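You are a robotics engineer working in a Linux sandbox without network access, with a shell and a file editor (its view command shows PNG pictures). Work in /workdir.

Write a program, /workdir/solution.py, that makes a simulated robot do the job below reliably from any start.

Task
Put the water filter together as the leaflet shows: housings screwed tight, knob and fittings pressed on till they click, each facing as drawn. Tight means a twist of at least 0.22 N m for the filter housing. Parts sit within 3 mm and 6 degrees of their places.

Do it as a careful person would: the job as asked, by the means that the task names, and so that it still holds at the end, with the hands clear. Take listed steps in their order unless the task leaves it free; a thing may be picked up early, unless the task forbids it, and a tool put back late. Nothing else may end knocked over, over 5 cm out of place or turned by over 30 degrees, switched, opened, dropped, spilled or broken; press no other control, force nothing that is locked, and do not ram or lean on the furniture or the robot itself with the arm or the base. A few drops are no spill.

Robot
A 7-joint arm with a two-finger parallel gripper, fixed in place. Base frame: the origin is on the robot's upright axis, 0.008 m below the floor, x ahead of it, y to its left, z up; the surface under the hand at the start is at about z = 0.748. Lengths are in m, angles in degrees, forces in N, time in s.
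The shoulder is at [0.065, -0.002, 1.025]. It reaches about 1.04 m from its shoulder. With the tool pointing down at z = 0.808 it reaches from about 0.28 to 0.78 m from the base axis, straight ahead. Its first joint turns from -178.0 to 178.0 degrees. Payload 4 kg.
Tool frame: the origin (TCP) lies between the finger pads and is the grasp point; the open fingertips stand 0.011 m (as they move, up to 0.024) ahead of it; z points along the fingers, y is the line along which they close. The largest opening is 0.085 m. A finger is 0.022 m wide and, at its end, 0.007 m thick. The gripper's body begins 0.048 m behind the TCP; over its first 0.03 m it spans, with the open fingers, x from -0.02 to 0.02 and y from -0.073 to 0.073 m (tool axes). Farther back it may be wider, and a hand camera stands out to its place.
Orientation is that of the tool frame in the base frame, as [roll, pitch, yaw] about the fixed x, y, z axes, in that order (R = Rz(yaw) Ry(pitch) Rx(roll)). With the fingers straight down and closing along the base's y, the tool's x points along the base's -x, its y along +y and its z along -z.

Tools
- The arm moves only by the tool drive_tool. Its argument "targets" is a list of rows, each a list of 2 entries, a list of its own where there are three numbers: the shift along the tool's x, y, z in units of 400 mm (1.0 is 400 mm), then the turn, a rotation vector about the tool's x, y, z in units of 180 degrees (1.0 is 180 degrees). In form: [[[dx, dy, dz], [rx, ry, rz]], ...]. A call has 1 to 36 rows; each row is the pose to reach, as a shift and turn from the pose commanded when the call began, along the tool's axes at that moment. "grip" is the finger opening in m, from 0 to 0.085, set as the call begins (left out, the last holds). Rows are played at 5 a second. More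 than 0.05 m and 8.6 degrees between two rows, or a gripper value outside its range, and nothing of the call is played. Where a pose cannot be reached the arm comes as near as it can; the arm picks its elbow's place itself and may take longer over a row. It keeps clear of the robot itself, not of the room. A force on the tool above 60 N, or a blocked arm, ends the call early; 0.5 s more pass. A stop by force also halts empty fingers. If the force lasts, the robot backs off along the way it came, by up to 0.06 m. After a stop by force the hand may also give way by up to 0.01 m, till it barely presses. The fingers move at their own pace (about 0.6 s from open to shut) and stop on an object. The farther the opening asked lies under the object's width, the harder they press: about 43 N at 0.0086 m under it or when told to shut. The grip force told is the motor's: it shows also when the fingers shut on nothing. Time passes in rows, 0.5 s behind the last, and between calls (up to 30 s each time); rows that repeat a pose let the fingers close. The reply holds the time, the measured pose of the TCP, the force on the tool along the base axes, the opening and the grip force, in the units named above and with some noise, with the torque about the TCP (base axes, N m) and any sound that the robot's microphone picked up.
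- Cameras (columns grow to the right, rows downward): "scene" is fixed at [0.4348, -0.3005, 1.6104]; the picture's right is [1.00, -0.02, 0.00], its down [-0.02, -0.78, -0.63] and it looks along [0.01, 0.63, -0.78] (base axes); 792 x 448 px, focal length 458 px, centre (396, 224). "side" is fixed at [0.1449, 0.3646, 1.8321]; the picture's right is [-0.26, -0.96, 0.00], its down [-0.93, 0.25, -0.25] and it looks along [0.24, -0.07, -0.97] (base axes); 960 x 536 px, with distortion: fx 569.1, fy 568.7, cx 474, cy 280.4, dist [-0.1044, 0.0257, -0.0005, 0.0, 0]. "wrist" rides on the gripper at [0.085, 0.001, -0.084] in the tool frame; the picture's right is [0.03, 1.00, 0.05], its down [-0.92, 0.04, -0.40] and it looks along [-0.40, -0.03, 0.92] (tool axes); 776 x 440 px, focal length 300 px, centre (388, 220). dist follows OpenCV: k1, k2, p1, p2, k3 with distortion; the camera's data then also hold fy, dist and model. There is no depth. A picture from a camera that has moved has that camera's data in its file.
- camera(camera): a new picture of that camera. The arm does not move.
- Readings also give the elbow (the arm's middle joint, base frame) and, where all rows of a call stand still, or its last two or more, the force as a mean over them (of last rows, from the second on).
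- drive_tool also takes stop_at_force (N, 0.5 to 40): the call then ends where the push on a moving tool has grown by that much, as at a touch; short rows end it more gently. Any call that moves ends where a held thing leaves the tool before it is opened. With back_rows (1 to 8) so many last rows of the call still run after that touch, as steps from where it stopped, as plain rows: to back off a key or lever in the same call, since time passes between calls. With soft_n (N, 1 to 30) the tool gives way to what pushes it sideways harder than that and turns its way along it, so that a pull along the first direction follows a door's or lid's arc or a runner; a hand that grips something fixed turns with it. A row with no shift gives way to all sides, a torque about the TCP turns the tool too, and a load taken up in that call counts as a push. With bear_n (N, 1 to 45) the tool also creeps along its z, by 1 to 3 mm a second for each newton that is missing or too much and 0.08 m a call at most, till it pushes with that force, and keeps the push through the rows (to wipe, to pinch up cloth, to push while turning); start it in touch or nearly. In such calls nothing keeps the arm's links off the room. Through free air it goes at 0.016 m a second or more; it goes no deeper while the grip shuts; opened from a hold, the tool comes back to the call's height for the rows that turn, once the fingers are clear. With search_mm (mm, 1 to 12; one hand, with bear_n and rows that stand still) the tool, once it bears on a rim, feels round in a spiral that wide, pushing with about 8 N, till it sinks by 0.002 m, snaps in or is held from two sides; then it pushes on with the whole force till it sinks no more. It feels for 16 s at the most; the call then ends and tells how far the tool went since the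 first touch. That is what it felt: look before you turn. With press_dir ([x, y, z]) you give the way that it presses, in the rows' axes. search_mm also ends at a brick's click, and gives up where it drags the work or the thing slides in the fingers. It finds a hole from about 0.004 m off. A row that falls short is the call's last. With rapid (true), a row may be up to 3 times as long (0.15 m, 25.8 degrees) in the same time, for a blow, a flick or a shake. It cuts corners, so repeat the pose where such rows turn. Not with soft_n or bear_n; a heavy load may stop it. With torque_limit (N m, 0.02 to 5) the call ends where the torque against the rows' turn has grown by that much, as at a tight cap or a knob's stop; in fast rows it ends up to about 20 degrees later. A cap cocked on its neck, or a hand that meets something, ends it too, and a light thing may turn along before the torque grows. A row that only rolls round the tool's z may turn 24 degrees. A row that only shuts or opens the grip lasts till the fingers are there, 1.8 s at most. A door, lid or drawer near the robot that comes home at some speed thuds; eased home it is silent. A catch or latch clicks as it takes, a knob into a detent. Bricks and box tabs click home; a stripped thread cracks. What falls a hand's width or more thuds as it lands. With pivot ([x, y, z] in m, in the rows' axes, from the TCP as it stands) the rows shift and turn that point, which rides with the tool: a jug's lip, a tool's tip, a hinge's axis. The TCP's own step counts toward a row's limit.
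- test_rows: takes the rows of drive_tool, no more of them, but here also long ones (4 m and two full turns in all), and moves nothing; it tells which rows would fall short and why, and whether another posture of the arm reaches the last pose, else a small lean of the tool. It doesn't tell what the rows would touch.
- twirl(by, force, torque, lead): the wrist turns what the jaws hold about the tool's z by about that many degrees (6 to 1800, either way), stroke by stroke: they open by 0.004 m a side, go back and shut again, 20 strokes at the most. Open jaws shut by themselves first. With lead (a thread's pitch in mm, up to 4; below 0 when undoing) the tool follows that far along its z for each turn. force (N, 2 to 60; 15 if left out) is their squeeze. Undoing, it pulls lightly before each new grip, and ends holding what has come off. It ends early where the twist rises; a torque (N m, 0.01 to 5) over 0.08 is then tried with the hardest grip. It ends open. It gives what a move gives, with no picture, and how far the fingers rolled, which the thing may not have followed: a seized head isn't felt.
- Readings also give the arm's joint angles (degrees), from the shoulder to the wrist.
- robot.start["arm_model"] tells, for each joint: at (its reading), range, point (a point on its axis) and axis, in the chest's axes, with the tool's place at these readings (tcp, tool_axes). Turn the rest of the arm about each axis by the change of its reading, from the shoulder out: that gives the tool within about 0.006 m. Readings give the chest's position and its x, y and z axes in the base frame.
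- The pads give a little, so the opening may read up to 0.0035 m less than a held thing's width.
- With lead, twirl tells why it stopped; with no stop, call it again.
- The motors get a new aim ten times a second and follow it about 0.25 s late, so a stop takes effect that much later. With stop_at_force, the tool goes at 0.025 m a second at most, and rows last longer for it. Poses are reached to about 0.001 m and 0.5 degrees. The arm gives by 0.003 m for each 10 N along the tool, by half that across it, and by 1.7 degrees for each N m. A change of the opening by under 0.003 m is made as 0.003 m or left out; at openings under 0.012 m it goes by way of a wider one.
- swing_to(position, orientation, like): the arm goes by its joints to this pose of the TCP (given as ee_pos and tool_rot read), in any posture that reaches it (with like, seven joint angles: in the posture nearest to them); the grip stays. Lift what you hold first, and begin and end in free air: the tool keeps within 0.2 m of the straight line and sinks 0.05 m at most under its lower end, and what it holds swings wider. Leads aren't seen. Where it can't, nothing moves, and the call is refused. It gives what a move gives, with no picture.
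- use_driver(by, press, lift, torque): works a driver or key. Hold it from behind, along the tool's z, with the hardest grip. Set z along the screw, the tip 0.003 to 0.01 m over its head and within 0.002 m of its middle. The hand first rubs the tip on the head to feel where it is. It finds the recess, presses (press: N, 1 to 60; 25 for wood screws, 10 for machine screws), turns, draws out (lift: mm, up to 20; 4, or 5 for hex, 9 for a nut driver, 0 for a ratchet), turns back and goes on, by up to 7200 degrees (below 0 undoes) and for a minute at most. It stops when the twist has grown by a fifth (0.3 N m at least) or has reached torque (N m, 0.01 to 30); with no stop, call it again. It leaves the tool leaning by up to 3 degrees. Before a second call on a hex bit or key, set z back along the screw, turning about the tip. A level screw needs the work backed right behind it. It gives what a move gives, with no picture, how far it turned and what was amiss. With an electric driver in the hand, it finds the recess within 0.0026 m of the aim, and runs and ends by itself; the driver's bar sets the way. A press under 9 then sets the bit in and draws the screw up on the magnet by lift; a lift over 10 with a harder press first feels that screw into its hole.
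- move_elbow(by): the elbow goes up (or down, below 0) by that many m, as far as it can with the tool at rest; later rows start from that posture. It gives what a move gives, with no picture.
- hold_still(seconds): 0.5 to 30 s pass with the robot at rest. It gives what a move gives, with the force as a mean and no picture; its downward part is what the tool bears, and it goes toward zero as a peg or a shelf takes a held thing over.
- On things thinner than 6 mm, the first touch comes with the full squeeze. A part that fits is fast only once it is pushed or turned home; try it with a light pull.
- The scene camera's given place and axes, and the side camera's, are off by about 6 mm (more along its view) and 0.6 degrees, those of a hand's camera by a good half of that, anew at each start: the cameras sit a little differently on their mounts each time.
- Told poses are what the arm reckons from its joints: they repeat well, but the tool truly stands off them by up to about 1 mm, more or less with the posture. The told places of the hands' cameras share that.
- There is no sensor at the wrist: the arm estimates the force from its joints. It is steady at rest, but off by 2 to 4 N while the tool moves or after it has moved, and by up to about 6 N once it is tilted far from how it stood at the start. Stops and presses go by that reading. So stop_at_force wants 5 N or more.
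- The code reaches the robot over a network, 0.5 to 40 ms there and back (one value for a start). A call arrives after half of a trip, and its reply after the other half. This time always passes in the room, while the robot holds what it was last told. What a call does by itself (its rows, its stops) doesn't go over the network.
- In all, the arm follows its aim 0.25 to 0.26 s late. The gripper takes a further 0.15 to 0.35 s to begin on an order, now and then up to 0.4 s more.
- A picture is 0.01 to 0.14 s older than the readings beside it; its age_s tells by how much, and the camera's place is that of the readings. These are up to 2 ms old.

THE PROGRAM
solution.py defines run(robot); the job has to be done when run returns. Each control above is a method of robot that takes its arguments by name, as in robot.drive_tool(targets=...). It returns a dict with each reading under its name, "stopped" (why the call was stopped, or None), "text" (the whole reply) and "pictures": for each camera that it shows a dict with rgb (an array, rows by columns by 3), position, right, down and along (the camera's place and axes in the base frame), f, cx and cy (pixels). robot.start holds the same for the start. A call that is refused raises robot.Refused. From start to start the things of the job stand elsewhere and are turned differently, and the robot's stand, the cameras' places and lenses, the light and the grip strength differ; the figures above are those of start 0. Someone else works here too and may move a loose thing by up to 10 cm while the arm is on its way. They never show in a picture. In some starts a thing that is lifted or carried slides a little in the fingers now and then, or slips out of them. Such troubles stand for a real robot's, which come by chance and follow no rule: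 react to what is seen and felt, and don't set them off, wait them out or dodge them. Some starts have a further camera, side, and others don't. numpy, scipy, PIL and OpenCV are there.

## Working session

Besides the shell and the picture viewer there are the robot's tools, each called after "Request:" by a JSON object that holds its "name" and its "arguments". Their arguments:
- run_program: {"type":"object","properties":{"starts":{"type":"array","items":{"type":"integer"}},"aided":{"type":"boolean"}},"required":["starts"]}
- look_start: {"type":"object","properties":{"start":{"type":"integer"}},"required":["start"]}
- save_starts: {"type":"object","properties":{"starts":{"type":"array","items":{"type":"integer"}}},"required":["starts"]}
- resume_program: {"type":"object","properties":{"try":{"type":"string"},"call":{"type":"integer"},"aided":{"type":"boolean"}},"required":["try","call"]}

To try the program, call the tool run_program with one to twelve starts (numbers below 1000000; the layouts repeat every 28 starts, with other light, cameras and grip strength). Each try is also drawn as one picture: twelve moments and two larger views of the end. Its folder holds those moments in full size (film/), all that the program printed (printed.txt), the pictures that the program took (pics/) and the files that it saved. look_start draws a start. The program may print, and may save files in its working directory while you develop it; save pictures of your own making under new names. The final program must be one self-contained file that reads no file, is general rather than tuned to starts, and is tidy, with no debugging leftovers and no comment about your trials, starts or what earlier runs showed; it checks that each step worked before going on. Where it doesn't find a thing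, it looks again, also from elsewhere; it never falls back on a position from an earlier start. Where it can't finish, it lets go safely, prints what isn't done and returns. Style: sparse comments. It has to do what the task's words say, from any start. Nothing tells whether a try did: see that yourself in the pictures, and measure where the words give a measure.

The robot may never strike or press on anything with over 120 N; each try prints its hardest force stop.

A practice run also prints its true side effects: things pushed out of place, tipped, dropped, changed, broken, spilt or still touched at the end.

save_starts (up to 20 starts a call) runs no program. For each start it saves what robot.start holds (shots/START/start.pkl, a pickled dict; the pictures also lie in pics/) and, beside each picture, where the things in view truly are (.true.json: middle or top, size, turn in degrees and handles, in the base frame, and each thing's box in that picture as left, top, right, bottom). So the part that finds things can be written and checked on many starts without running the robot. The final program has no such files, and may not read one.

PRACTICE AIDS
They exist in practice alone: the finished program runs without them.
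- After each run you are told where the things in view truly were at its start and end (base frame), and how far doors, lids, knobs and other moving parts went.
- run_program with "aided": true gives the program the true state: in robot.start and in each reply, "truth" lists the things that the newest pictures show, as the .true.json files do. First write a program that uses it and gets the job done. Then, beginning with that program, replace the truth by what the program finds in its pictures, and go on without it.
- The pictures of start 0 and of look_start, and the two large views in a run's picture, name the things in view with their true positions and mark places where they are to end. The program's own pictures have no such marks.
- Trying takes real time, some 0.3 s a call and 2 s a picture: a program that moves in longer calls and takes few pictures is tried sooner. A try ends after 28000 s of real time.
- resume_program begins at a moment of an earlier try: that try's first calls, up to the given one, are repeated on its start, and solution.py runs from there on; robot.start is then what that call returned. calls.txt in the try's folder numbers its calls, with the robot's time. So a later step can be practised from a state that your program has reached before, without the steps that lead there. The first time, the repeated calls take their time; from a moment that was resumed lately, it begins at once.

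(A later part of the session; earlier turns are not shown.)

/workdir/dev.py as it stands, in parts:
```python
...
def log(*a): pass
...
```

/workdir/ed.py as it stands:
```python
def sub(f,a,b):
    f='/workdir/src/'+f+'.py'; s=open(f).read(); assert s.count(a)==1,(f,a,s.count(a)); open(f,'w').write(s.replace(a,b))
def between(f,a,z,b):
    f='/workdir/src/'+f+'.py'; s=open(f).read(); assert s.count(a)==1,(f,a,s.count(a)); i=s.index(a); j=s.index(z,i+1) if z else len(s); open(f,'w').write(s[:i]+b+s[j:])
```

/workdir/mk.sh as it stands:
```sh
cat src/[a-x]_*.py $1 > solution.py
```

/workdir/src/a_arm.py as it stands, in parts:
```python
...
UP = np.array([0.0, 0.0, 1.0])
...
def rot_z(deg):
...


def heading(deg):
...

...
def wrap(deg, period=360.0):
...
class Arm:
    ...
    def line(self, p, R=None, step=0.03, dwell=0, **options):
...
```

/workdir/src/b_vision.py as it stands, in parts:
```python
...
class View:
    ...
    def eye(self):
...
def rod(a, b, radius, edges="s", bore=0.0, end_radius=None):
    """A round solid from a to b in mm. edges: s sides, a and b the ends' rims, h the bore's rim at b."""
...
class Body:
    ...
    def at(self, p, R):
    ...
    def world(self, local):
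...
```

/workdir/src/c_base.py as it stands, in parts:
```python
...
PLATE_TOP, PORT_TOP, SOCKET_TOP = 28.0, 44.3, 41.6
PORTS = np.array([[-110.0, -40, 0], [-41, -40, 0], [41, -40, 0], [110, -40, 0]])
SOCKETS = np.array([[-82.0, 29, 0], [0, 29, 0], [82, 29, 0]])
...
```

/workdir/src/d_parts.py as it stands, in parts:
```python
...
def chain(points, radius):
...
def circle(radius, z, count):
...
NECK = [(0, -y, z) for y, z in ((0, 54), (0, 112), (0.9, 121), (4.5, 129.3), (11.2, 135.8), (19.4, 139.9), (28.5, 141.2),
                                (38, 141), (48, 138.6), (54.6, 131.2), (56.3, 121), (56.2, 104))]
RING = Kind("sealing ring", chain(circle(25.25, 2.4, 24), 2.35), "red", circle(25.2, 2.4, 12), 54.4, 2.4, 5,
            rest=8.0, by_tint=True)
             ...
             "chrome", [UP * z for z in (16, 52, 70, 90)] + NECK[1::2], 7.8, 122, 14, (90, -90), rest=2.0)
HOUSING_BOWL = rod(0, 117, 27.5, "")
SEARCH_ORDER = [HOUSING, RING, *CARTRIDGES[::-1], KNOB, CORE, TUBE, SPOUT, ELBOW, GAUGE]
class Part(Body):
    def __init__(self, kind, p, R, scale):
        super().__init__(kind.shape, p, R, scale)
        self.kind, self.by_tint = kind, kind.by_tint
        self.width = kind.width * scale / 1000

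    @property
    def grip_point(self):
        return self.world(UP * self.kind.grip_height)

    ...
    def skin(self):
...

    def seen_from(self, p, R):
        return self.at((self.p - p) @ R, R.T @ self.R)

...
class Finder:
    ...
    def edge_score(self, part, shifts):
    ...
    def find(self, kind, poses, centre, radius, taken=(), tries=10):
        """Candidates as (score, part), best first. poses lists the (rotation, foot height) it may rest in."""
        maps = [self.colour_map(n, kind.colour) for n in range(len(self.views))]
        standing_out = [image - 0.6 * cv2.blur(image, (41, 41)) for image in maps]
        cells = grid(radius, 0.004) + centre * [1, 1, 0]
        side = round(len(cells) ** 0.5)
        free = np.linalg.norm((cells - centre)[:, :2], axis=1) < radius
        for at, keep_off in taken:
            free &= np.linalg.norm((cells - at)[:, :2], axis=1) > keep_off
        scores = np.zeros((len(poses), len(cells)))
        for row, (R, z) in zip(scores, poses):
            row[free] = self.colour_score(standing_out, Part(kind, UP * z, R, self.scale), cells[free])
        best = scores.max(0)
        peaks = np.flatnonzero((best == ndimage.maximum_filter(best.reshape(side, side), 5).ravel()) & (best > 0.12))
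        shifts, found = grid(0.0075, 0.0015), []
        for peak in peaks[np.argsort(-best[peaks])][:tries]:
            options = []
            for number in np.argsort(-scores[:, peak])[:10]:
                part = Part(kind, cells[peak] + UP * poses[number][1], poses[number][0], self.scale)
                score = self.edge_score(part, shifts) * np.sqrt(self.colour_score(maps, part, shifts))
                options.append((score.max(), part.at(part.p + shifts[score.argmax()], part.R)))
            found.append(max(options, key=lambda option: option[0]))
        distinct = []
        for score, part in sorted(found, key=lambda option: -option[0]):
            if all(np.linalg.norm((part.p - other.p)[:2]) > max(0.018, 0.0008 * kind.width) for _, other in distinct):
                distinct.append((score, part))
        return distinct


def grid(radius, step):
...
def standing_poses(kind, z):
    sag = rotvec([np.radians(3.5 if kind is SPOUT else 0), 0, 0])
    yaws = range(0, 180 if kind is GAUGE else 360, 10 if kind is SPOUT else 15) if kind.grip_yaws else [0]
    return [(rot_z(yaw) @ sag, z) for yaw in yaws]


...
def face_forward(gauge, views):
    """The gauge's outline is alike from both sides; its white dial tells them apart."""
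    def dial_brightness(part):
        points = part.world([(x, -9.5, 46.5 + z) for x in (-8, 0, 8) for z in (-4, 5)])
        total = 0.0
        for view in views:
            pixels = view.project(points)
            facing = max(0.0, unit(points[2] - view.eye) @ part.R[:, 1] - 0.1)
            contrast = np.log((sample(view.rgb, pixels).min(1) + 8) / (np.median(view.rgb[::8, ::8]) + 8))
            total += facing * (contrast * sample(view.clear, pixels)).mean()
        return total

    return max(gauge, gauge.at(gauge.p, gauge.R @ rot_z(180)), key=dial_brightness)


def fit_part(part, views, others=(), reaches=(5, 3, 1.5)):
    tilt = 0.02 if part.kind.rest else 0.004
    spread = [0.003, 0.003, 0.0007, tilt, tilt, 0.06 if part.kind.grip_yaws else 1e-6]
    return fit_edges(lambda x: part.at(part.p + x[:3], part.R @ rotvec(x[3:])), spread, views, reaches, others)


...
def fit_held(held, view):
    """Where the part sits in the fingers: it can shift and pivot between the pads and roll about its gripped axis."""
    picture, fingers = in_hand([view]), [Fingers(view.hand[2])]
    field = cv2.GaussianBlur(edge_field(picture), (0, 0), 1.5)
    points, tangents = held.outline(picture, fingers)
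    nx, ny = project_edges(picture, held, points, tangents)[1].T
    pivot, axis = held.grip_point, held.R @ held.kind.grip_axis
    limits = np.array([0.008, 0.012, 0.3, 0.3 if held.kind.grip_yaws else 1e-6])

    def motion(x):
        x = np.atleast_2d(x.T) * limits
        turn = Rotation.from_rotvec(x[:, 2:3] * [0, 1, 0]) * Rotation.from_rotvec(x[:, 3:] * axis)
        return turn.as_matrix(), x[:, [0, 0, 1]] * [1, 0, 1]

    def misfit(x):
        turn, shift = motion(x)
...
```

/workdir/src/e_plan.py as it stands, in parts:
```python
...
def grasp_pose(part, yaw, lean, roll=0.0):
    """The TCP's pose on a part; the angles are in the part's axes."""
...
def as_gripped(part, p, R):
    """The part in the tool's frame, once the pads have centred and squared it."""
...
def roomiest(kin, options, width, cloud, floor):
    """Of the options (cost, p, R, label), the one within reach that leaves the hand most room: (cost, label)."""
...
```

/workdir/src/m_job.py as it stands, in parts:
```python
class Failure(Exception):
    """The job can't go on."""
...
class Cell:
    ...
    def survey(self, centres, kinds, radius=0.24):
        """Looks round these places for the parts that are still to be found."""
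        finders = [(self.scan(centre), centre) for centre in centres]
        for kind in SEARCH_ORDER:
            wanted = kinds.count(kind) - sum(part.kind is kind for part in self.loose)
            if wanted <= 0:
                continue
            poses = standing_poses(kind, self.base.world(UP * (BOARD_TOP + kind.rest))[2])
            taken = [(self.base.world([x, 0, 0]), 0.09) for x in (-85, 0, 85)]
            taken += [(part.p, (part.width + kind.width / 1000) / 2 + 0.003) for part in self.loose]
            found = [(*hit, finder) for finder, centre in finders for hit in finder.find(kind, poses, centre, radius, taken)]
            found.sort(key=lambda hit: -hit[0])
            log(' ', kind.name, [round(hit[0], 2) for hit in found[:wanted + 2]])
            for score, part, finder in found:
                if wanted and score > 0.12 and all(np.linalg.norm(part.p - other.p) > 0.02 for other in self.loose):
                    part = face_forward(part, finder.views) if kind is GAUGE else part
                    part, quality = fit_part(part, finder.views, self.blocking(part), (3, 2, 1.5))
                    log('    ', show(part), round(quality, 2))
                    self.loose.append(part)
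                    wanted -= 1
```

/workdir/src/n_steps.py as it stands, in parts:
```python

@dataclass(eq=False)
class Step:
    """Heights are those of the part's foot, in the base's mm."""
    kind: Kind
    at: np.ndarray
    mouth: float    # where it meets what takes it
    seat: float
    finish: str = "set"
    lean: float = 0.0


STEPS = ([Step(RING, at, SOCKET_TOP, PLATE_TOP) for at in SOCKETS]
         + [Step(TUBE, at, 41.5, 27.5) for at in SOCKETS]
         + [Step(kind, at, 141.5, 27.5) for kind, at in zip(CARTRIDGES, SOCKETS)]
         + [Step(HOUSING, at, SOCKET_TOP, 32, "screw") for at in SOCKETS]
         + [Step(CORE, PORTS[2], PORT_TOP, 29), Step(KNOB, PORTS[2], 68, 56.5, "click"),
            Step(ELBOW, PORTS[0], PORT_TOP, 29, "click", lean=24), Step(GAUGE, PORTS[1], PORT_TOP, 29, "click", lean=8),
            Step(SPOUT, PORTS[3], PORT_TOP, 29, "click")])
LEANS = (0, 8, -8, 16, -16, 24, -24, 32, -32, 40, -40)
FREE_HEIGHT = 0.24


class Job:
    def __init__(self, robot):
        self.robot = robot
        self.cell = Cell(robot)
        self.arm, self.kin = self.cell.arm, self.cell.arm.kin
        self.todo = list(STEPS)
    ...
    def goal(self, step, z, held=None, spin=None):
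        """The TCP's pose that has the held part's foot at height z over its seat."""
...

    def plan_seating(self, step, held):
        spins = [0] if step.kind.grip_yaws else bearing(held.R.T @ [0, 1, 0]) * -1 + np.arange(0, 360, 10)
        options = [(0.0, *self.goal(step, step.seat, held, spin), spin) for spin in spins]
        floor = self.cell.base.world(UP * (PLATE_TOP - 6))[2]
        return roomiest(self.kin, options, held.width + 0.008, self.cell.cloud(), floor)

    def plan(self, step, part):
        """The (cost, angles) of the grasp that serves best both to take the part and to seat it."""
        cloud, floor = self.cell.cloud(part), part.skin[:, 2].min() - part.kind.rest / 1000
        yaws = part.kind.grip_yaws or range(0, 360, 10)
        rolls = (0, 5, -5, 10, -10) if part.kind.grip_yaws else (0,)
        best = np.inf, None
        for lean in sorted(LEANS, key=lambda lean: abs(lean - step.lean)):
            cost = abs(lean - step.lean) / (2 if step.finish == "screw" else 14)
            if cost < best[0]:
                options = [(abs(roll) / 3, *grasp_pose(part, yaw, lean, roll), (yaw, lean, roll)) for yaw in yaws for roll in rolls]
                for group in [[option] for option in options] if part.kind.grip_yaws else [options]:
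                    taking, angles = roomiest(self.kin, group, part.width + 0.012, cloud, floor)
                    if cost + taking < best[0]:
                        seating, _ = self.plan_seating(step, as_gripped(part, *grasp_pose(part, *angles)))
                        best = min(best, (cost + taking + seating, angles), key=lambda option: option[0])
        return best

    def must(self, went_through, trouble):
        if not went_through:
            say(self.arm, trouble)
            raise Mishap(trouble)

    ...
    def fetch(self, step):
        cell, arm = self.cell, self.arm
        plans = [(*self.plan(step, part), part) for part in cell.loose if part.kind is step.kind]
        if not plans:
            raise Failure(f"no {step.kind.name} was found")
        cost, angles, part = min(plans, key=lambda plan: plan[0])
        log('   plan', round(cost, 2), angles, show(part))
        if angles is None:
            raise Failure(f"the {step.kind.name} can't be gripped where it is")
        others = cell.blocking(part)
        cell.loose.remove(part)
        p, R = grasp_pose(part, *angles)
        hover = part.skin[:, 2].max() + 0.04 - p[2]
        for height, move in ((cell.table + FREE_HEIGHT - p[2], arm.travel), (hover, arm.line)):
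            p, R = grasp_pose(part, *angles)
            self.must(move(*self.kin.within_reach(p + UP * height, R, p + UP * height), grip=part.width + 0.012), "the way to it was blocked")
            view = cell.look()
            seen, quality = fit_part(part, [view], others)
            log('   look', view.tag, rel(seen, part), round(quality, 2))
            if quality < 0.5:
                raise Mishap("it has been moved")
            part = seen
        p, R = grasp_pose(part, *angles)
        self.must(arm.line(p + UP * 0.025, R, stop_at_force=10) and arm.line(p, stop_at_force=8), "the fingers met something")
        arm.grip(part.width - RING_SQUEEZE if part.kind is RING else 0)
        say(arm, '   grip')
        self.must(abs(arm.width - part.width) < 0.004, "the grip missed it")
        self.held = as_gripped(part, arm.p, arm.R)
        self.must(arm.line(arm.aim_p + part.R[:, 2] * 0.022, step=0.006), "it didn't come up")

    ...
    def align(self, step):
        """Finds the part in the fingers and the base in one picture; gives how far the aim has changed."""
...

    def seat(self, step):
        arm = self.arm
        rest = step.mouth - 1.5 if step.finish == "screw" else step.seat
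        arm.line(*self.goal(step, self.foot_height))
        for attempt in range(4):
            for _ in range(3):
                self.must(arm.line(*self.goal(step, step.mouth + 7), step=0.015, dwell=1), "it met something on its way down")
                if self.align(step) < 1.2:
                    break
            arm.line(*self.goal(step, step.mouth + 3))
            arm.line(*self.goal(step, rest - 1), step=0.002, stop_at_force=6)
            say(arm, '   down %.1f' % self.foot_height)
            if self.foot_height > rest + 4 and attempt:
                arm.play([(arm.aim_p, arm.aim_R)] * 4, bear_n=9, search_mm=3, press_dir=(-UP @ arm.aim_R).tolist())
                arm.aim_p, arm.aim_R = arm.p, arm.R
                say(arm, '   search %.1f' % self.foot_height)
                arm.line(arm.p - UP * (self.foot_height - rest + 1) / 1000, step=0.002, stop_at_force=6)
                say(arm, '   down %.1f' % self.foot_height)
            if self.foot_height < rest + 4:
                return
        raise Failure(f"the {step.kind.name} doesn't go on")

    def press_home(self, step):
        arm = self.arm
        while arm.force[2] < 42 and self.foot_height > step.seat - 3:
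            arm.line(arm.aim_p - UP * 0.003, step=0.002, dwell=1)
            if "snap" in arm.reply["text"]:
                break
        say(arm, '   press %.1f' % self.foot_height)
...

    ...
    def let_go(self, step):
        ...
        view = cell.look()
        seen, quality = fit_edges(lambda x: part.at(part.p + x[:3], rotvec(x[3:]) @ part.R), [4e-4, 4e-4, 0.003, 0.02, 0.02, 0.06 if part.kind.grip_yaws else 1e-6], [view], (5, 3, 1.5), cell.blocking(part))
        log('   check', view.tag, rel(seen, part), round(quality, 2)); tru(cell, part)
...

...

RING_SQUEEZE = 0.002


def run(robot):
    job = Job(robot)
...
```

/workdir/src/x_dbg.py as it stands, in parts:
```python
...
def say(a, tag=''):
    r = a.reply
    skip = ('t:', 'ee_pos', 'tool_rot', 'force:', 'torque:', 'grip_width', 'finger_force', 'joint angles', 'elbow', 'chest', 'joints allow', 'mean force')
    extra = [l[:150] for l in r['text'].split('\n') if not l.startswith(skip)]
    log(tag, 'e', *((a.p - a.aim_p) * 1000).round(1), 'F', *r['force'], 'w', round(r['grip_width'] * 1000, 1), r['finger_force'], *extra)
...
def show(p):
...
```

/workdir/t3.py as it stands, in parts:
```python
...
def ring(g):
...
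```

View /workdir/v/z.png

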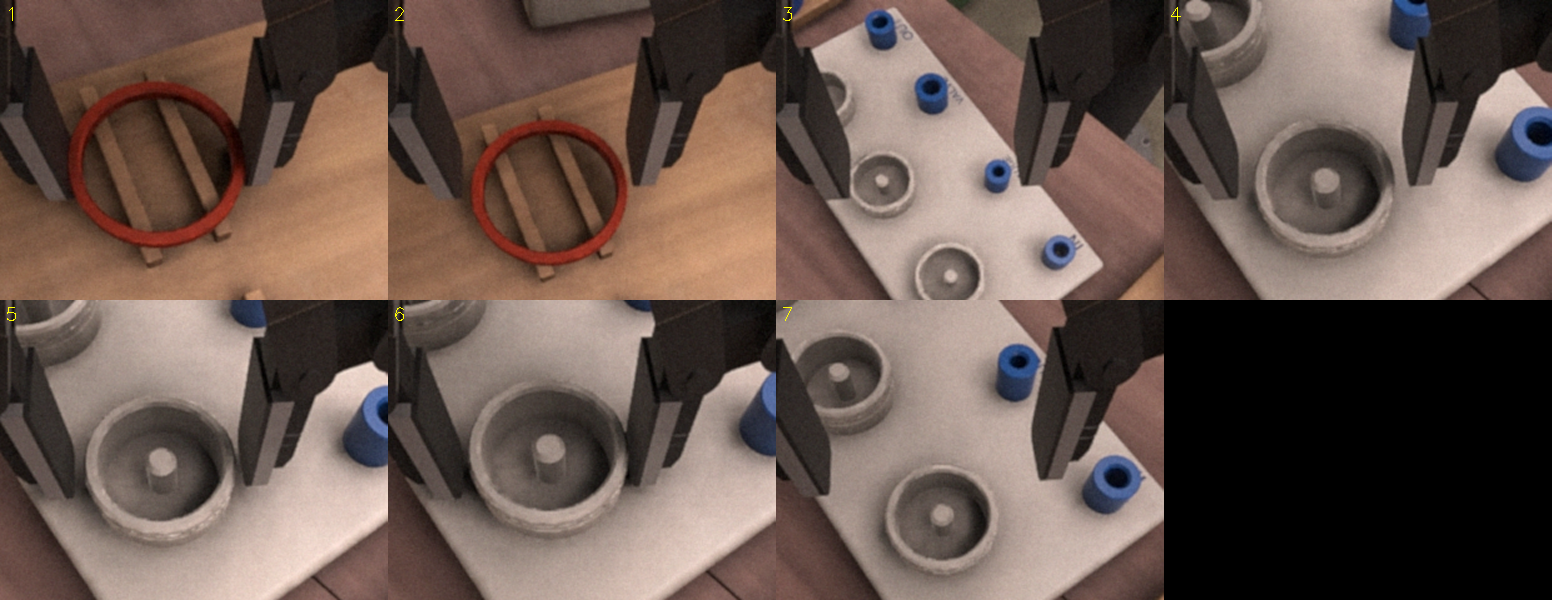

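```bash
cd /workdir && python - <<'E'
from ed import *
between('d_parts','@dataclass(eq=False)\nclass Kind','NECK =','''@dataclass(eq=False)
class Kind:
    """A sort of part, in mm from the middle of its foot, facing as it does on the base."""
    name: str
    shape: list
    colour: str
    swatch: list                    # points that show its colour
    width: float                    # across the place where it is gripped
    grip_point: tuple
    grip_depth: float               # from that point to the fingertips
    grip_axis: tuple = (0, 0, 1)
    grips: tuple = ((0, 0),)        # the hand's (yaw, roll) on it, the best first
    is_round: bool = True
    rest: float = 0.0               # height of its foot over the board
    by_tint: bool = False


def cartridge(colour):
    return Kind(f"{colour} cartridge", [rod(0, 102.5, 17.35, "sab", 7.8)], colour,
                circle(13.5, 102, 6) + [UP * z for z in (10, 25, 40, 55, 70)], 34.6, (0, 0, 90), 13)


def grips(yaws, rolls):
    return tuple((yaw, roll) for roll in rolls for yaw in yaws)


''')
between('d_parts','RING = Kind','HOUSING_BOWL =','''RING = Kind("sealing ring", chain(circle(25.25, 2.4, 24), 2.35), "red", circle(25.2, 2.4, 12), 4.7, (0, 25.2, 2.4), 3.5, (1, 0, 0),
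            tuple((yaw, side * roll) for roll in (16, 22, 10, 28, 0) for yaw, side in ((0, -1), (180, 1))), rest=7.3, by_tint=True)
TUBE = Kind("core tube", [rod(0, 113, 7.35, "sabh", 4.9)], "grey", [UP * z for z in range(8, 108, 11)], 14.6, (0, 0, 100), 16)
CARTRIDGES = [cartridge(colour) for colour in ("white", "black", "orange")]
HOUSING = Kind("filter housing", [rod(0, 14.6, 27.15, "sabh", 23.35)], "blue", circle(25.5, 11, 12), 53.5, (0, 0, 103), 13)
CORE = Kind("valve core", [rod(0, 15, 6.1, "sa"), rod(15, 26.6, 9.55, "sb"), rod(26.6, 38.6, 3.6, "sb")], "brass",
            circle(6, 24, 6), 19.4, (0, 0, 23), 5, rest=1.0)
KNOB = Kind("knob", [rod(0.5, 17.2, 12.8, "sab")], "blue", circle(8, 10, 6), 25.6, (0, 0, 11), 7)
ELBOW = Kind("hose elbow", [rod(0, 15, 4.3, "sa"), rod(15, 42.4, 9.2, "sab"), rod(42.4, 45.4, 9.2, "b", end_radius=6.5),
                            rod((-8, 0, 34.3), (-34.3, 0, 34.3), 5.0, "sb")], "black",
             [(0, 0, 22), (4, 0, 36), (0, 4, 36), (0, -4, 36)] + [(-x, 0, 34) for x in (12, 18, 24, 30)],
             18.5, (0, 0, 34), 13, grips=grips((180, 0), (0, 5, -5, 10, -10)), is_round=False, rest=1.5)
GAUGE = Kind("pressure gauge", [rod(0, 15, 3.35, "sa"), rod(15, 29, 7.8, "sa"), rod((0, -8, 46.5), (0, 8, 46.5), 19.4, "sab"),
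                                rod((0, -8, 46.5), (0, -9.5, 46.5), 16.8, "b")],
             "grey", [(x, y, z) for x, z in ((-14, 47), (14, 47), (0, 61), (0, 36)) for y in (-4, 4)],
             39.0, (0, 0, 46.5), 11, (0, 1, 0), grips((-90,), (0, 6, -6, 12, -12)), is_round=False, rest=1.0)
SPOUT = Kind("spout", [rod(0, 14.5, 5.2, ""), rod(14.5, 50.3, 9.6, "sab"), rod(50.3, 54, 9.6, "", end_radius=5)] + chain(NECK, 3.8),
             "chrome", [UP * z for z in (16, 52, 70, 90)] + NECK[1::2], 8.2, (0, 0, 122), 14,
             grips=grips((90, -90), (0, 3, -3)), is_round=False, rest=2.0)
RAILS = Kind("rails", [rod((-18, y, 0), (18, y, 0), 0) for y in (-13.5, -9.5, 9.5, 13.5)], "", [(0, 0, 0)], 0, (0, 0, 0), 0)
''')
sub('d_parts','self.world(UP * self.kind.grip_height)','self.world(self.kind.grip_point)')
sub('d_parts','''        self.width = kind.width * scale / 1000
''','''        self.width = kind.width * scale / 1000
        self.radius = self.width / 2 + kind.grip_point[1] * scale / 1000
''')
sub('d_parts','max(0.018, 0.0008 * kind.width)','max(0.018, 1.6 * part.radius)')
sub('d_parts','yaws = range(0, 180 if kind is GAUGE else 360, 10 if kind is SPOUT else 15) if kind.grip_yaws else [0]','yaws = [0] if kind.is_round else range(0, 180 if kind is GAUGE else 360, 10 if kind is SPOUT else 15)')
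sub('d_parts','0.06 if part.kind.grip_yaws else 1e-6','1e-6 if part.kind.is_round else 0.06')
sub('d_parts','0.3 if held.kind.grip_yaws else 1e-6','1e-6 if held.kind.is_round and held.kind is not RING else 0.35')
sub('d_parts','''    def seen_from(''','''    def spun(self, deg):
        return self.at(self.p, self.R @ rot_z(deg))

    def seen_from(''')
sub('d_parts','gauge.at(gauge.p, gauge.R @ rot_z(180))','gauge.spun(180)')
sub('d_parts','def fit_part(','''def along_rails(ring, finder):
    """Spins a ring's axes so that x runs along the two rails under it; its y sides then hang free."""
    def score(part):
        return finder.edge_score(Part(RAILS, part.p, part.R, part.scale), grid(0.006, 0.001)).max()

    return max((ring.spun(deg) for deg in range(0, 180, 6)), key=score)


def fit_part(''')
sub('m_job','(part.width + kind.width / 1000) / 2 + 0.003','part.radius + kind.width / 2000 + 0.003')
sub('m_job',"                    log('    ', show(part)","                    part = along_rails(part, finder) if kind is RING else part\n                    log('    ', show(part)")
between('n_steps','    def plan_seating','    def must','''    def plan_seating(self, step, held):
        options = [(0.0, *self.goal(step, step.release, held, spin), spin) for spin in (range(0, 360, 10) if step.kind.is_round else [0])]
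        floor = self.cell.base.world(UP * PLATE_TOP)[2]
        return roomiest(self.kin, options, held.width + 0.008, self.cell.cloud(), floor)

    def plan(self, step, part):
        """The (cost, angles) of the grasp that serves best both to take the part and to seat it."""
        kind = part.kind
        cloud, floor = self.cell.cloud(part), part.skin[:, 2].min() - kind.rest / 1000
        spins = [a for a in range(0, 360, 10) if kind is not RING or abs(wrap(a, 180)) <= 20] if kind.is_round else [0]
        choices = [(abs(lean - step.lean) / step.leeway + 0.3 * rank, yaw, lean, roll)
                   for lean in LEANS for rank, (yaw, roll) in enumerate(kind.grips)]
        best = np.inf, None
        for cost, *hand in sorted(choices):
            if cost >= best[0]:
                break
            options = [(0.0, *grasp_pose(part.spun(spin), *hand), spin) for spin in spins]
            taking, spin = roomiest(self.kin, options, part.width + 0.01, cloud, floor)
            if cost + taking < best[0]:
                seating, _ = self.plan_seating(step, as_gripped(part, *grasp_pose(part, *hand)))
                best = min(best, (cost + taking + seating, (spin, *hand)), key=lambda option: option[0])
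        return best

''')
between('n_steps','@dataclass(eq=False)\nclass Step','LEANS =','''@dataclass(eq=False)
class Step:
    """Heights are those of the part's foot, in the base's mm."""
    kind: Kind
    at: np.ndarray
    mouth: float            # where it meets what takes it
    release: float          # how far down the hand brings it
    seat: float
    finish: str = "set"
    lean: float = 0.0       # the hand's best lean
    leeway: float = 14.0    # and how readily it is given up


STEPS = ([Step(RING, at, SOCKET_TOP, SOCKET_TOP, PLATE_TOP, leeway=4) for at in SOCKETS]
         + [Step(TUBE, at, 41.5, 27.7, 27.7) for at in SOCKETS]
         + [Step(kind, at, 141.5, 27.7, 27.7) for kind, at in zip(CARTRIDGES, SOCKETS)]
         + [Step(HOUSING, at, SOCKET_TOP, 40, 32, "screw", leeway=2) for at in SOCKETS]
         + [Step(CORE, PORTS[2], PORT_TOP, 29, 29),
            Step(KNOB, PORTS[2], 68, 58, 56.5, "click"),
            Step(ELBOW, PORTS[0], PORT_TOP, 30.5, 29, "click", lean=24),
            Step(GAUGE, PORTS[1], PORT_TOP, 30.5, 29, "click", lean=8),
            Step(SPOUT, PORTS[3], PORT_TOP, 30.5, 29, "click")])
''')
sub('n_steps','''        cell.loose.remove(part)
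''','''        cell.loose.remove(part)
        part, angles = part.spun(angles[0]), angles[1:]
''')
sub('n_steps','grip=part.width + 0.012','grip=part.width + 0.01')
sub('n_steps','part.width - RING_SQUEEZE if part.kind is RING else 0','0')
sub('n_steps','''RING_SQUEEZE = 0.002


''','')
sub('n_steps','< 0.004, "the grip','< 0.0035, "the grip')
sub('n_steps','rest = step.mouth - 1.5 if step.finish == "screw" else step.seat','rest = step.release')
sub('n_steps','0.06 if part.kind.grip_yaws else 1e-6','1e-6 if part.kind.is_round else 0.06')
between('n_steps','    def seat(','    def press_home','''    def lower(self, step, offset):
        """Goes down till the part is in or touches; says whether it is in."""
        p, R = self.goal(step, min(self.foot_height + 2.5, step.mouth + 3))
        self.arm.line(p + offset, R)
        p, R = self.goal(step, step.release - 1)
        self.arm.line(p + offset, R, step=0.004, stop_at_force=5)
        say(self.arm, '   down %s %.1f' % ((offset[:2] * 1000).round(1), self.foot_height))
        return self.foot_height < step.release + 4

    def seat(self, step):
        arm = self.arm
        arm.line(*self.goal(step, self.foot_height))
        for radius, count in ((0, 1), (0.0007, 6), (0.0014, 10), (0.0022, 14)):
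            for _ in range(3):
                self.must(arm.line(*self.goal(step, step.mouth + 7), step=0.015, dwell=1), "it met something on its way down")
                if self.align(step) < 1.2:
                    break
            if any(self.lower(step, heading(360 * k / count) * radius) for k in range(count)):
                return
        raise Failure(f"the {step.kind.name} doesn't go on")

''')
sub('x_dbg',"extra = [l[:150] for","extra = [l.replace('the force on the tool changed by as much as was asked','touch').split('; the commanded')[0][:150] for")
E
cat > t14.py <<'E'
from dev import *
r=Part(RING,[0,0,0],np.eye(3),1)
for g in RING.grips[:2]:
    p,R=grasp_pose(r,g[0],0,g[1]); print(p,R[:,2].round(2))
E
python t14.py; sh mk.sh
```

```text
[0.         0.03090087 0.0222813 ] [ 0.   -0.28 -0.96]
[0.         0.03090087 0.0222813 ] [-0.   -0.28 -0.96]
```

Request:
{"name": "run_program", "arguments": {"starts": [1], "aided": true}}

```text
start 1: the program ran to its end; ended at 933 s after 498 calls; force stops 0; side effects: none; picture: runs/012_start1/film.png
truly, at the start (base frame, m): filter base middle [0.426, 0.369, 0.768], turned -65.0 degrees; sealing ring middle [0.312, 0.759, 0.77], turned -146.0 degrees; core tube middle [0.203, 0.686, 0.819], turned -102.0 degrees; white sediment cartridge middle [0.187, 0.55, 0.813], turned 148.0 degrees; sealing ring middle [0.361, 0.687, 0.77], turned -133.0 degrees; core tube middle [0.239, 0.619, 0.819], turned 176.0 degrees; black carbon cartridge middle [0.231, 0.494, 0.813], turned 46.0 degrees; sealing ring middle [0.403, 0.615, 0.77], turned -163.0 degrees; core tube middle [0.298, 0.569, 0.819], turned -37.0 degrees; orange ceramic cartridge middle [0.136, 0.625, 0.813], turned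 130.0 degrees; valve core middle [0.666, 0.141, 0.782], turned 30.0 degrees; filter housing middle [0.528, 0.177, 0.82], turned 151.0 degrees; filter housing middle [0.554, 0.066, 0.82], turned 31.0 degrees; filter housing middle [0.617, 0.016, 0.82], turned -75.0 degrees; hose elbow middle [0.624, 0.213, 0.785], turned -155.0 degrees; pressure gauge middle [0.712, 0.269, 0.794], turned -125.0 degrees
truly, at the end (base frame, m): filter base middle [0.419, 0.367, 0.768], turned -69.0 degrees; sealing ring middle [0.477, 0.298, 0.776], turned 99.0 degrees; core tube middle [0.476, 0.298, 0.833], turned -134.0 degrees; white sediment cartridge middle [0.416, 0.456, 0.827], turned 150.0 degrees; sealing ring middle [0.416, 0.457, 0.776], turned -174.0 degrees; core tube middle [0.446, 0.377, 0.833], turned 138.0 degrees; black carbon cartridge middle [0.445, 0.377, 0.827], turned 107.0 degrees; sealing ring middle [0.446, 0.377, 0.776], turned 107.0 degrees; core tube middle [0.416, 0.457, 0.833], turned -56.0 degrees; orange ceramic cartridge middle [0.475, 0.298, 0.827], turned -179.0 degrees; valve core middle [0.395, 0.313, 0.796], turned 142.0 degrees; filter housing middle [0.476, 0.298, 0.839], turned -126.0 degrees; filter housing middle [0.446, 0.377, 0.839], turned -116.0 degrees; filter housing middle [0.416, 0.457, 0.839], turned 16.0 degrees; hose elbow middle [0.334, 0.471, 0.799], turned -68.0 degrees; pressure gauge middle [0.365, 0.392, 0.81], turned -69.0 degrees
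```

```bash
cd /workdir; tail -n +30 runs/012*/log.txt | grep -v -E "^   (base|look)" | cut -c1-150 | head -120
```

```text
sealing ring 64.0 call 38
   plan 6.36 (0, 0, 0, -16) (360,686,767.9 y120 t0.3)
   grip e -0.1 0.1 0.2 F -0.1 2.0 0.0 w 6.8 39.5
     held -0.2,-0.1,-0.5/-2.0,-1.5,-0.0 0.54 -1.1,0.1,0.9/-3.0,-2.5,-0.0 0.56
     held -0.7,-0.3,-0.2/-0.8,-0.3,-0.0 0.58 -0.8,-0.2,-0.0/-0.9,-0.3,-0.0 0.59
     held -0.2,-0.1,-0.1/-0.4,-0.0,-0.0 0.54 -0.2,-0.1,-0.1/-0.5,0.1,-0.0 0.55
   down [0. 0.] 41.2 e 0.4 -0.4 0.7 F -0.1 3.1 2.3 w 6.8 40.1
   check 20 -0.1,-0.3,-0.7/0.4,0.4,0.0 0.26
   truth [-81.1  30.2] yaw -105.3 tilt 0 [27.5 32.4]
sealing ring 110.2 call 60
   plan 6.73 (20, 0, -8, -16) (402,614,767.8 y120 t0.3)
   grip e -1.7 -0.6 1.0 F -3.0 0.4 4.5 w 4.0 37.2
     held -1.2,0.3,-0.8/-1.8,-0.2,-0.2 0.08 -8.9,1.3,-5.7/-11.3,-11.4,-2.7 0.48
     held 0.1,-0.1,0.2/0.3,-0.3,0.1 0.49 0.1,-0.1,0.2/0.2,-0.5,0.1 0.49
   down [0. 0.] 41.5 e 0.7 0.4 1.0 F -1.8 3.3 1.7 w 3.6 36.4
   check 25 0.2,-0.1,-3.7/0.3,-0.4,0.0 0.29
   truth [ 1.1 29.9] yaw 176.0 tilt 0 [27.5 32.4]
sealing ring 142.3 call 82
   plan 8.3 (10, 0, -8, -10) (311,758,768.0 y119 t0.3)
   grip e -0.6 -0.0 0.7 F -0.6 2.3 1.9 w 5.6 38.5
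     held -1.1,-0.1,0.2/0.4,-1.5,0.0 0.59 -1.9,0.1,1.3/-0.2,-3.3,-0.0 0.54
     held 0.6,-0.1,-0.4/-1.2,-0.4,-0.2 0.52 -0.6,-0.2,1.1/-0.5,-1.9,-0.1 0.5
   down [0. 0.] 42.2 e -0.2 0.0 1.7 F -2.3 0.4 3.0 w 5.6 38.8
   check 30 -0.7,-0.4,3.3/1.9,-0.6,-0.0 0.27
   truth [81.3 28.6] yaw 167.8 tilt 14 [26.5 49.9]
core tube 171.4 call 102
   plan 0.0 (10, 0, 0, 0) (297,569,761.1 y0 t0.1)
   grip e -0.2 0.3 0.1 F -1.3 0.8 0.7 w 15.2 40.3
     held 0.1,0.4,0.0/-0.3,0.2,0.0 0.75 0.1,0.4,0.0/-0.3,0.2,0.0 0.74
     held 0.2,-0.4,-0.0/0.2,0.1,-0.0 0.78 -7.8,-0.7,-0.3/0.3,-5.7,0.0 0.51
   down [0. 0.] 27.9 e 0.1 -0.0 1.3 F -1.5 2.7 0.9 w 15.2 40.8
   check 35 0.1,-0.0,-0.5/-0.0,0.1,0.0 0.71
   truth [-81.3  29.9] yaw 13.0 tilt 0 [ 27.5 141.1]
core tube 195.5 call 123
   plan 0.0 (20, 0, 0, 0) (238,618,760.9 y0 t0.1)
   grip e -0.5 0.2 0.3 F 1.4 2.0 0.6 w 14.4 40.7
     held -0.3,0.2,0.0/-0.1,0.0,0.0 0.83 -0.4,0.2,0.0/-0.1,-0.1,0.0 0.82
     held 0.5,0.2,-0.0/-0.0,0.2,0.0 0.76 -3.4,0.2,-0.0/-0.1,-3.1,-0.0 0.51
   down [0. 0.] 27.5 e 0.0 0.2 0.8 F 1.9 2.4 2.2 w 14.4 41.0
   check 40 -0.0,-0.2,0.1/0.2,0.2,-0.0 0.77
   truth [-0.  30.3] yaw -154.0 tilt 0 [ 27.5 141.1]
core tube 217.9 call 143
   plan 0.42 (20, 0, 0, 0) (203,685,760.8 y0 t0.1)
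   grip e -0.2 -0.3 0.9 F -1.5 1.8 -1.0 w 14.8 40.8
     held -0.2,0.1,0.0/0.0,-0.1,-0.0 0.92 -0.4,0.1,0.5/0.0,-0.3,0.0 0.9
     held 0.3,-0.0,-0.0/0.0,0.2,-0.0 0.84 -7.8,-0.2,-0.6/0.1,-6.6,0.0 0.54
   down [0. 0.] 27.4 e 0.3 0.5 0.7 F -0.1 2.5 2.4 w 14.8 41.1
   check 45 0.3,0.3,-0.2/0.2,-0.0,-0.0 0.78
   truth [82.  30.5] yaw -56.0 tilt 0 [ 27.5 141.1]
white cartridge 242.3 call 163
   plan 0.47 (80, 0, 0, 0) (187,550,760.9 y0 t0.1)
   grip e 0.2 0.3 0.5 F 0.0 -0.7 0.7 w 35.6 40.5
     held 1.7,0.5,0.2/-0.1,0.8,0.0 0.63 1.2,0.5,2.0/-0.1,0.7,0.0 0.63
     held -0.4,-0.3,0.2/0.1,0.0,-0.0 0.76 -0.9,-0.2,2.1/-0.0,-0.0,0.0 0.75
   down [0. 0.] 135.1 e 0.0 0.0 0.0 F 0.3 1.3 2.0 w 35.6 40.3 stopped in row 5: touch
     held 0.2,-0.1,0.2/-0.0,0.1,0.0 0.73 -0.4,-0.1,2.2/-0.1,0.0,0.0 0.73
   down [0.7 0. ] 134.0 e 0.0 0.0 0.0 F 0.3 1.3 -0.3 w 35.6 40.8 stopped in row 5: touch
   down [0.4 0.6] 28.3 e -0.6 -0.3 1.6 F 0.3 1.1 -1.2 w 35.6 40.4
   check 51 0.2,-0.9,0.4/-0.2,0.1,-0.0 0.74
   truth [-81.6  30. ] yaw -141.2 tilt 0 [ 27.5 130.4]
black cartridge 275.9 call 190
   plan 0.47 (20, 0, 0, 0) (231,493,760.6 y0 t0.0)
   grip e 0.3 -0.5 1.3 F -0.1 2.1 0.9 w 36.0 40.2
     held -0.2,-0.6,0.2/0.3,0.2,0.0 0.72 -0.7,-0.5,2.0/0.3,0.0,0.0 0.8
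     held 0.5,0.1,0.1/0.1,0.5,0.0 0.81 0.4,0.2,0.2/-0.0,-0.0,-0.0 0.8
   down [0. 0.] 132.8 e 0.0 0.0 0.0 F -0.4 1.0 1.6 w 36.0 40.5 stopped in row 6: touch
     held -0.0,-0.4,0.1/0.1,0.1,-0.0 0.84 -0.0,-0.4,0.2/0.1,0.1,-0.0 0.85
   down [0.7 0. ] 44.4 e 0.0 0.0 0.0 F -0.3 0.3 0.5 w 36.0 40.6 stopped in row 29: touch
   down [0.4 0.6] 44.3 e 0.0 0.0 0.0 F 0.1 0.4 0.6 w 36.0 40.5 stopped in row 3: touch
   down [-0.3  0.6] 44.5 e 0.0 0.0 0.0 F 0.0 0.2 0.5 w 36.0 40.6 stopped in row 3: touch
   down [-0.7  0. ] 26.3 e -0.8 -0.6 -0.4 F 0.0 3.1 0.9 w 36.0 40.0
   check 57 -0.0,-0.6,1.1/-0.5,-0.3,-0.0 0.55
   truth [ 0.4 29. ] yaw 176.0 tilt 0 [ 27.5 130.4]
orange cartridge 311.6 call 220
   plan 0.47 (30, 0, 0, 0) (136,624,760.3 y0 t0.1)
   grip e -0.2 0.4 -0.2 F -0.6 2.6 1.0 w 35.6 41.5
     held -0.1,0.7,0.1/-0.2,0.1,0.0 0.86 -0.1,0.7,0.1/-0.2,0.1,0.0 0.87
     held -0.3,-0.3,0.2/-0.0,-0.0,-0.0 0.86 -0.6,-0.3,1.5/0.0,0.2,-0.0 0.9
     held 0.2,-0.0,-0.1/-0.0,0.0,0.0 0.9 0.2,-0.0,-0.1/-0.0,0.0,0.0 0.9
   down [0. 0.] 45.0 e 0.0 0.0 0.0 F 0.6 -0.3 0.8 w 35.6 40.9 stopped in row 29: touch
     held 0.1,0.1,-0.0/0.1,0.1,-0.0 0.88 0.1,0.1,-0.1/0.0,0.1,-0.0 0.87
   down [0.7 0. ] 45.0 e 0.0 0.0 0.0 F -1.2 2.3 1.2 w 35.6 40.3 stopped in row 28: touch
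   down [0.4 0.6] 45.1 e 0.0 0.0 0.0 F -0.3 1.8 0.8 w 35.6 40.7 stopped in row 3: touch
   down [-0.3  0.6] 26.5 e -0.4 -0.2 -0.2 F 0.3 1.2 0.3 w 35.6 40.5
   check 64 -0.5,-0.4,0.2/-0.9,-0.2,-0.0 0.75
   truth [81.4 29.8] yaw -108.9 tilt 0 [ 27.5 130.4]
filter housing 354.8 call 250
   plan 0.0 (0, 0, 0, 0) (617,17,760.4 y0 t0.0)
   grip e -0.5 -0.2 0.2 F 1.4 2.1 0.9 w 54.3 40.4
     held 1.6,-0.1,0.6/0.0,0.7,-0.0 0.6 0.8,-0.1,3.2/0.0,0.1,0.0 0.72
     held -0.5,0.1,-0.1/-0.0,0.4,0.0 0.5 2.4,0.3,7.1/-0.1,1.5,0.0 0.46
   down [0. 0.] 41.4 e -0.2 0.2 2.4 F -0.7 0.6 1.4 w 54.0 39.1
   twirl 34.5 e 0.0 0.0 0.0 F 0.4 2.1 -1.6 w 68.4 0.1 fingers rolled: 950.0 strokes: 6
   twirl 34.2 e 0.0 0.0 0.0 F 0.0 -0.2 0.1 w 68.0 0.0 fingers rolled: 119.0 strokes: 3 stopped: the twist at the wrist rose to the torque asked for
   check 69 -0.1,-0.5,2.8/-1.1,-2.5,0.0 0.58
   truth [-82.   28.8] yaw 81.5 tilt 0 [ 31.4 148.9]
filter housing 472.9 call 273
   plan 0.0 (0, 0, 0, 0) (553,66,760.2 y0 t0.0)
   grip e -0.5 -0.1 0.5 F -0.1 1.9 -0.4 w 54.3 40.5
     held 0.0,0.0,-0.1/-0.0,-0.1,-0.0 0.72 0.0,0.0,-0.1/-0.0,-0.1,-0.0 0.72
     held -0.3,-0.8,-0.1/0.4,0.5,0.0 0.49 -0.4,-0.8,0.4/0.4,0.4,0.0 0.5
   down [0. 0.] 43.2 e 0.0 0.0 0.0 F 0.8 1.5 0.9 w 54.3 41.2 stopped in row 2: touch
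   twirl 38.4 e 0.0 0.0 0.0 F 0.5 2.2 -0.5 w 68.4 0.1 fingers rolled: 960.0 strokes: 6
   twirl 36.0 e 0.0 0.0 0.0 F -0.1 3.4 0.0 w 67.6 0.0 fingers rolled: 321.0 strokes: 4 stopped: the twist at the wrist rose to the torque asked for
   check 74 -0.9,0.1,4.0/1.0,0.0,-0.0 0.52
   truth [ 2.6 27.8] yaw -48.9 tilt 0 [ 31.4 148.9]
filter housing 606.8 call 295
   plan 0.0 (0, 0, 0, 0) (527,177,760.3 y0 t0.0)
   grip e -0.2 0.0 0.5 F -0.4 0.8 1.3 w 54.3 40.7
     held 0.4,-0.1,-0.4/0.0,-0.1,0.0 0.69 0.4,-0.1,-0.4/0.0,-0.1,0.0 0.69
     held -1.2,-0.5,-0.1/0.2,-0.3,0.0 0.55 -1.3,-0.5,-0.0/0.2,-0.6,0.0 0.53
     held 0.2,0.2,-0.1/-0.1,0.4,-0.0 0.52 0.2,0.2,-0.1/-0.1,0.4,-0.0 0.52
   down [0. 0.] 40.8 e -0.1 -0.2 1.9 F 0.2 1.2 2.6 w 54.3 40.8
   twirl 32.8 e 0.0 0.0 0.0 F 0.0 1.2 0.1 w 68.8 0.1 fingers rolled: 970.0 strokes: 6
   twirl 31.9 e 0.0 0.0 0.0 F -1.1 2.1 0.6 w 68.0 0.0 fingers rolled: 95.0 strokes: 3 stopped: the twist at the wrist rose to the torque asked for
   check 80 -0.4,-0.1,1.3/0.7,-2.5,-0.0 0.48
   truth [82.6 27.6] yaw -57.3 tilt 0 [ 31.4 148.9]
valve core 725.0 call 321
   plan 4.37 (90, 0, 0, 0) (665,141,761.9 y0 t1.0)
   grip e 0.2 -0.3 0.1 F 0.1 2.7 0.7 w 20.0 40.9
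```

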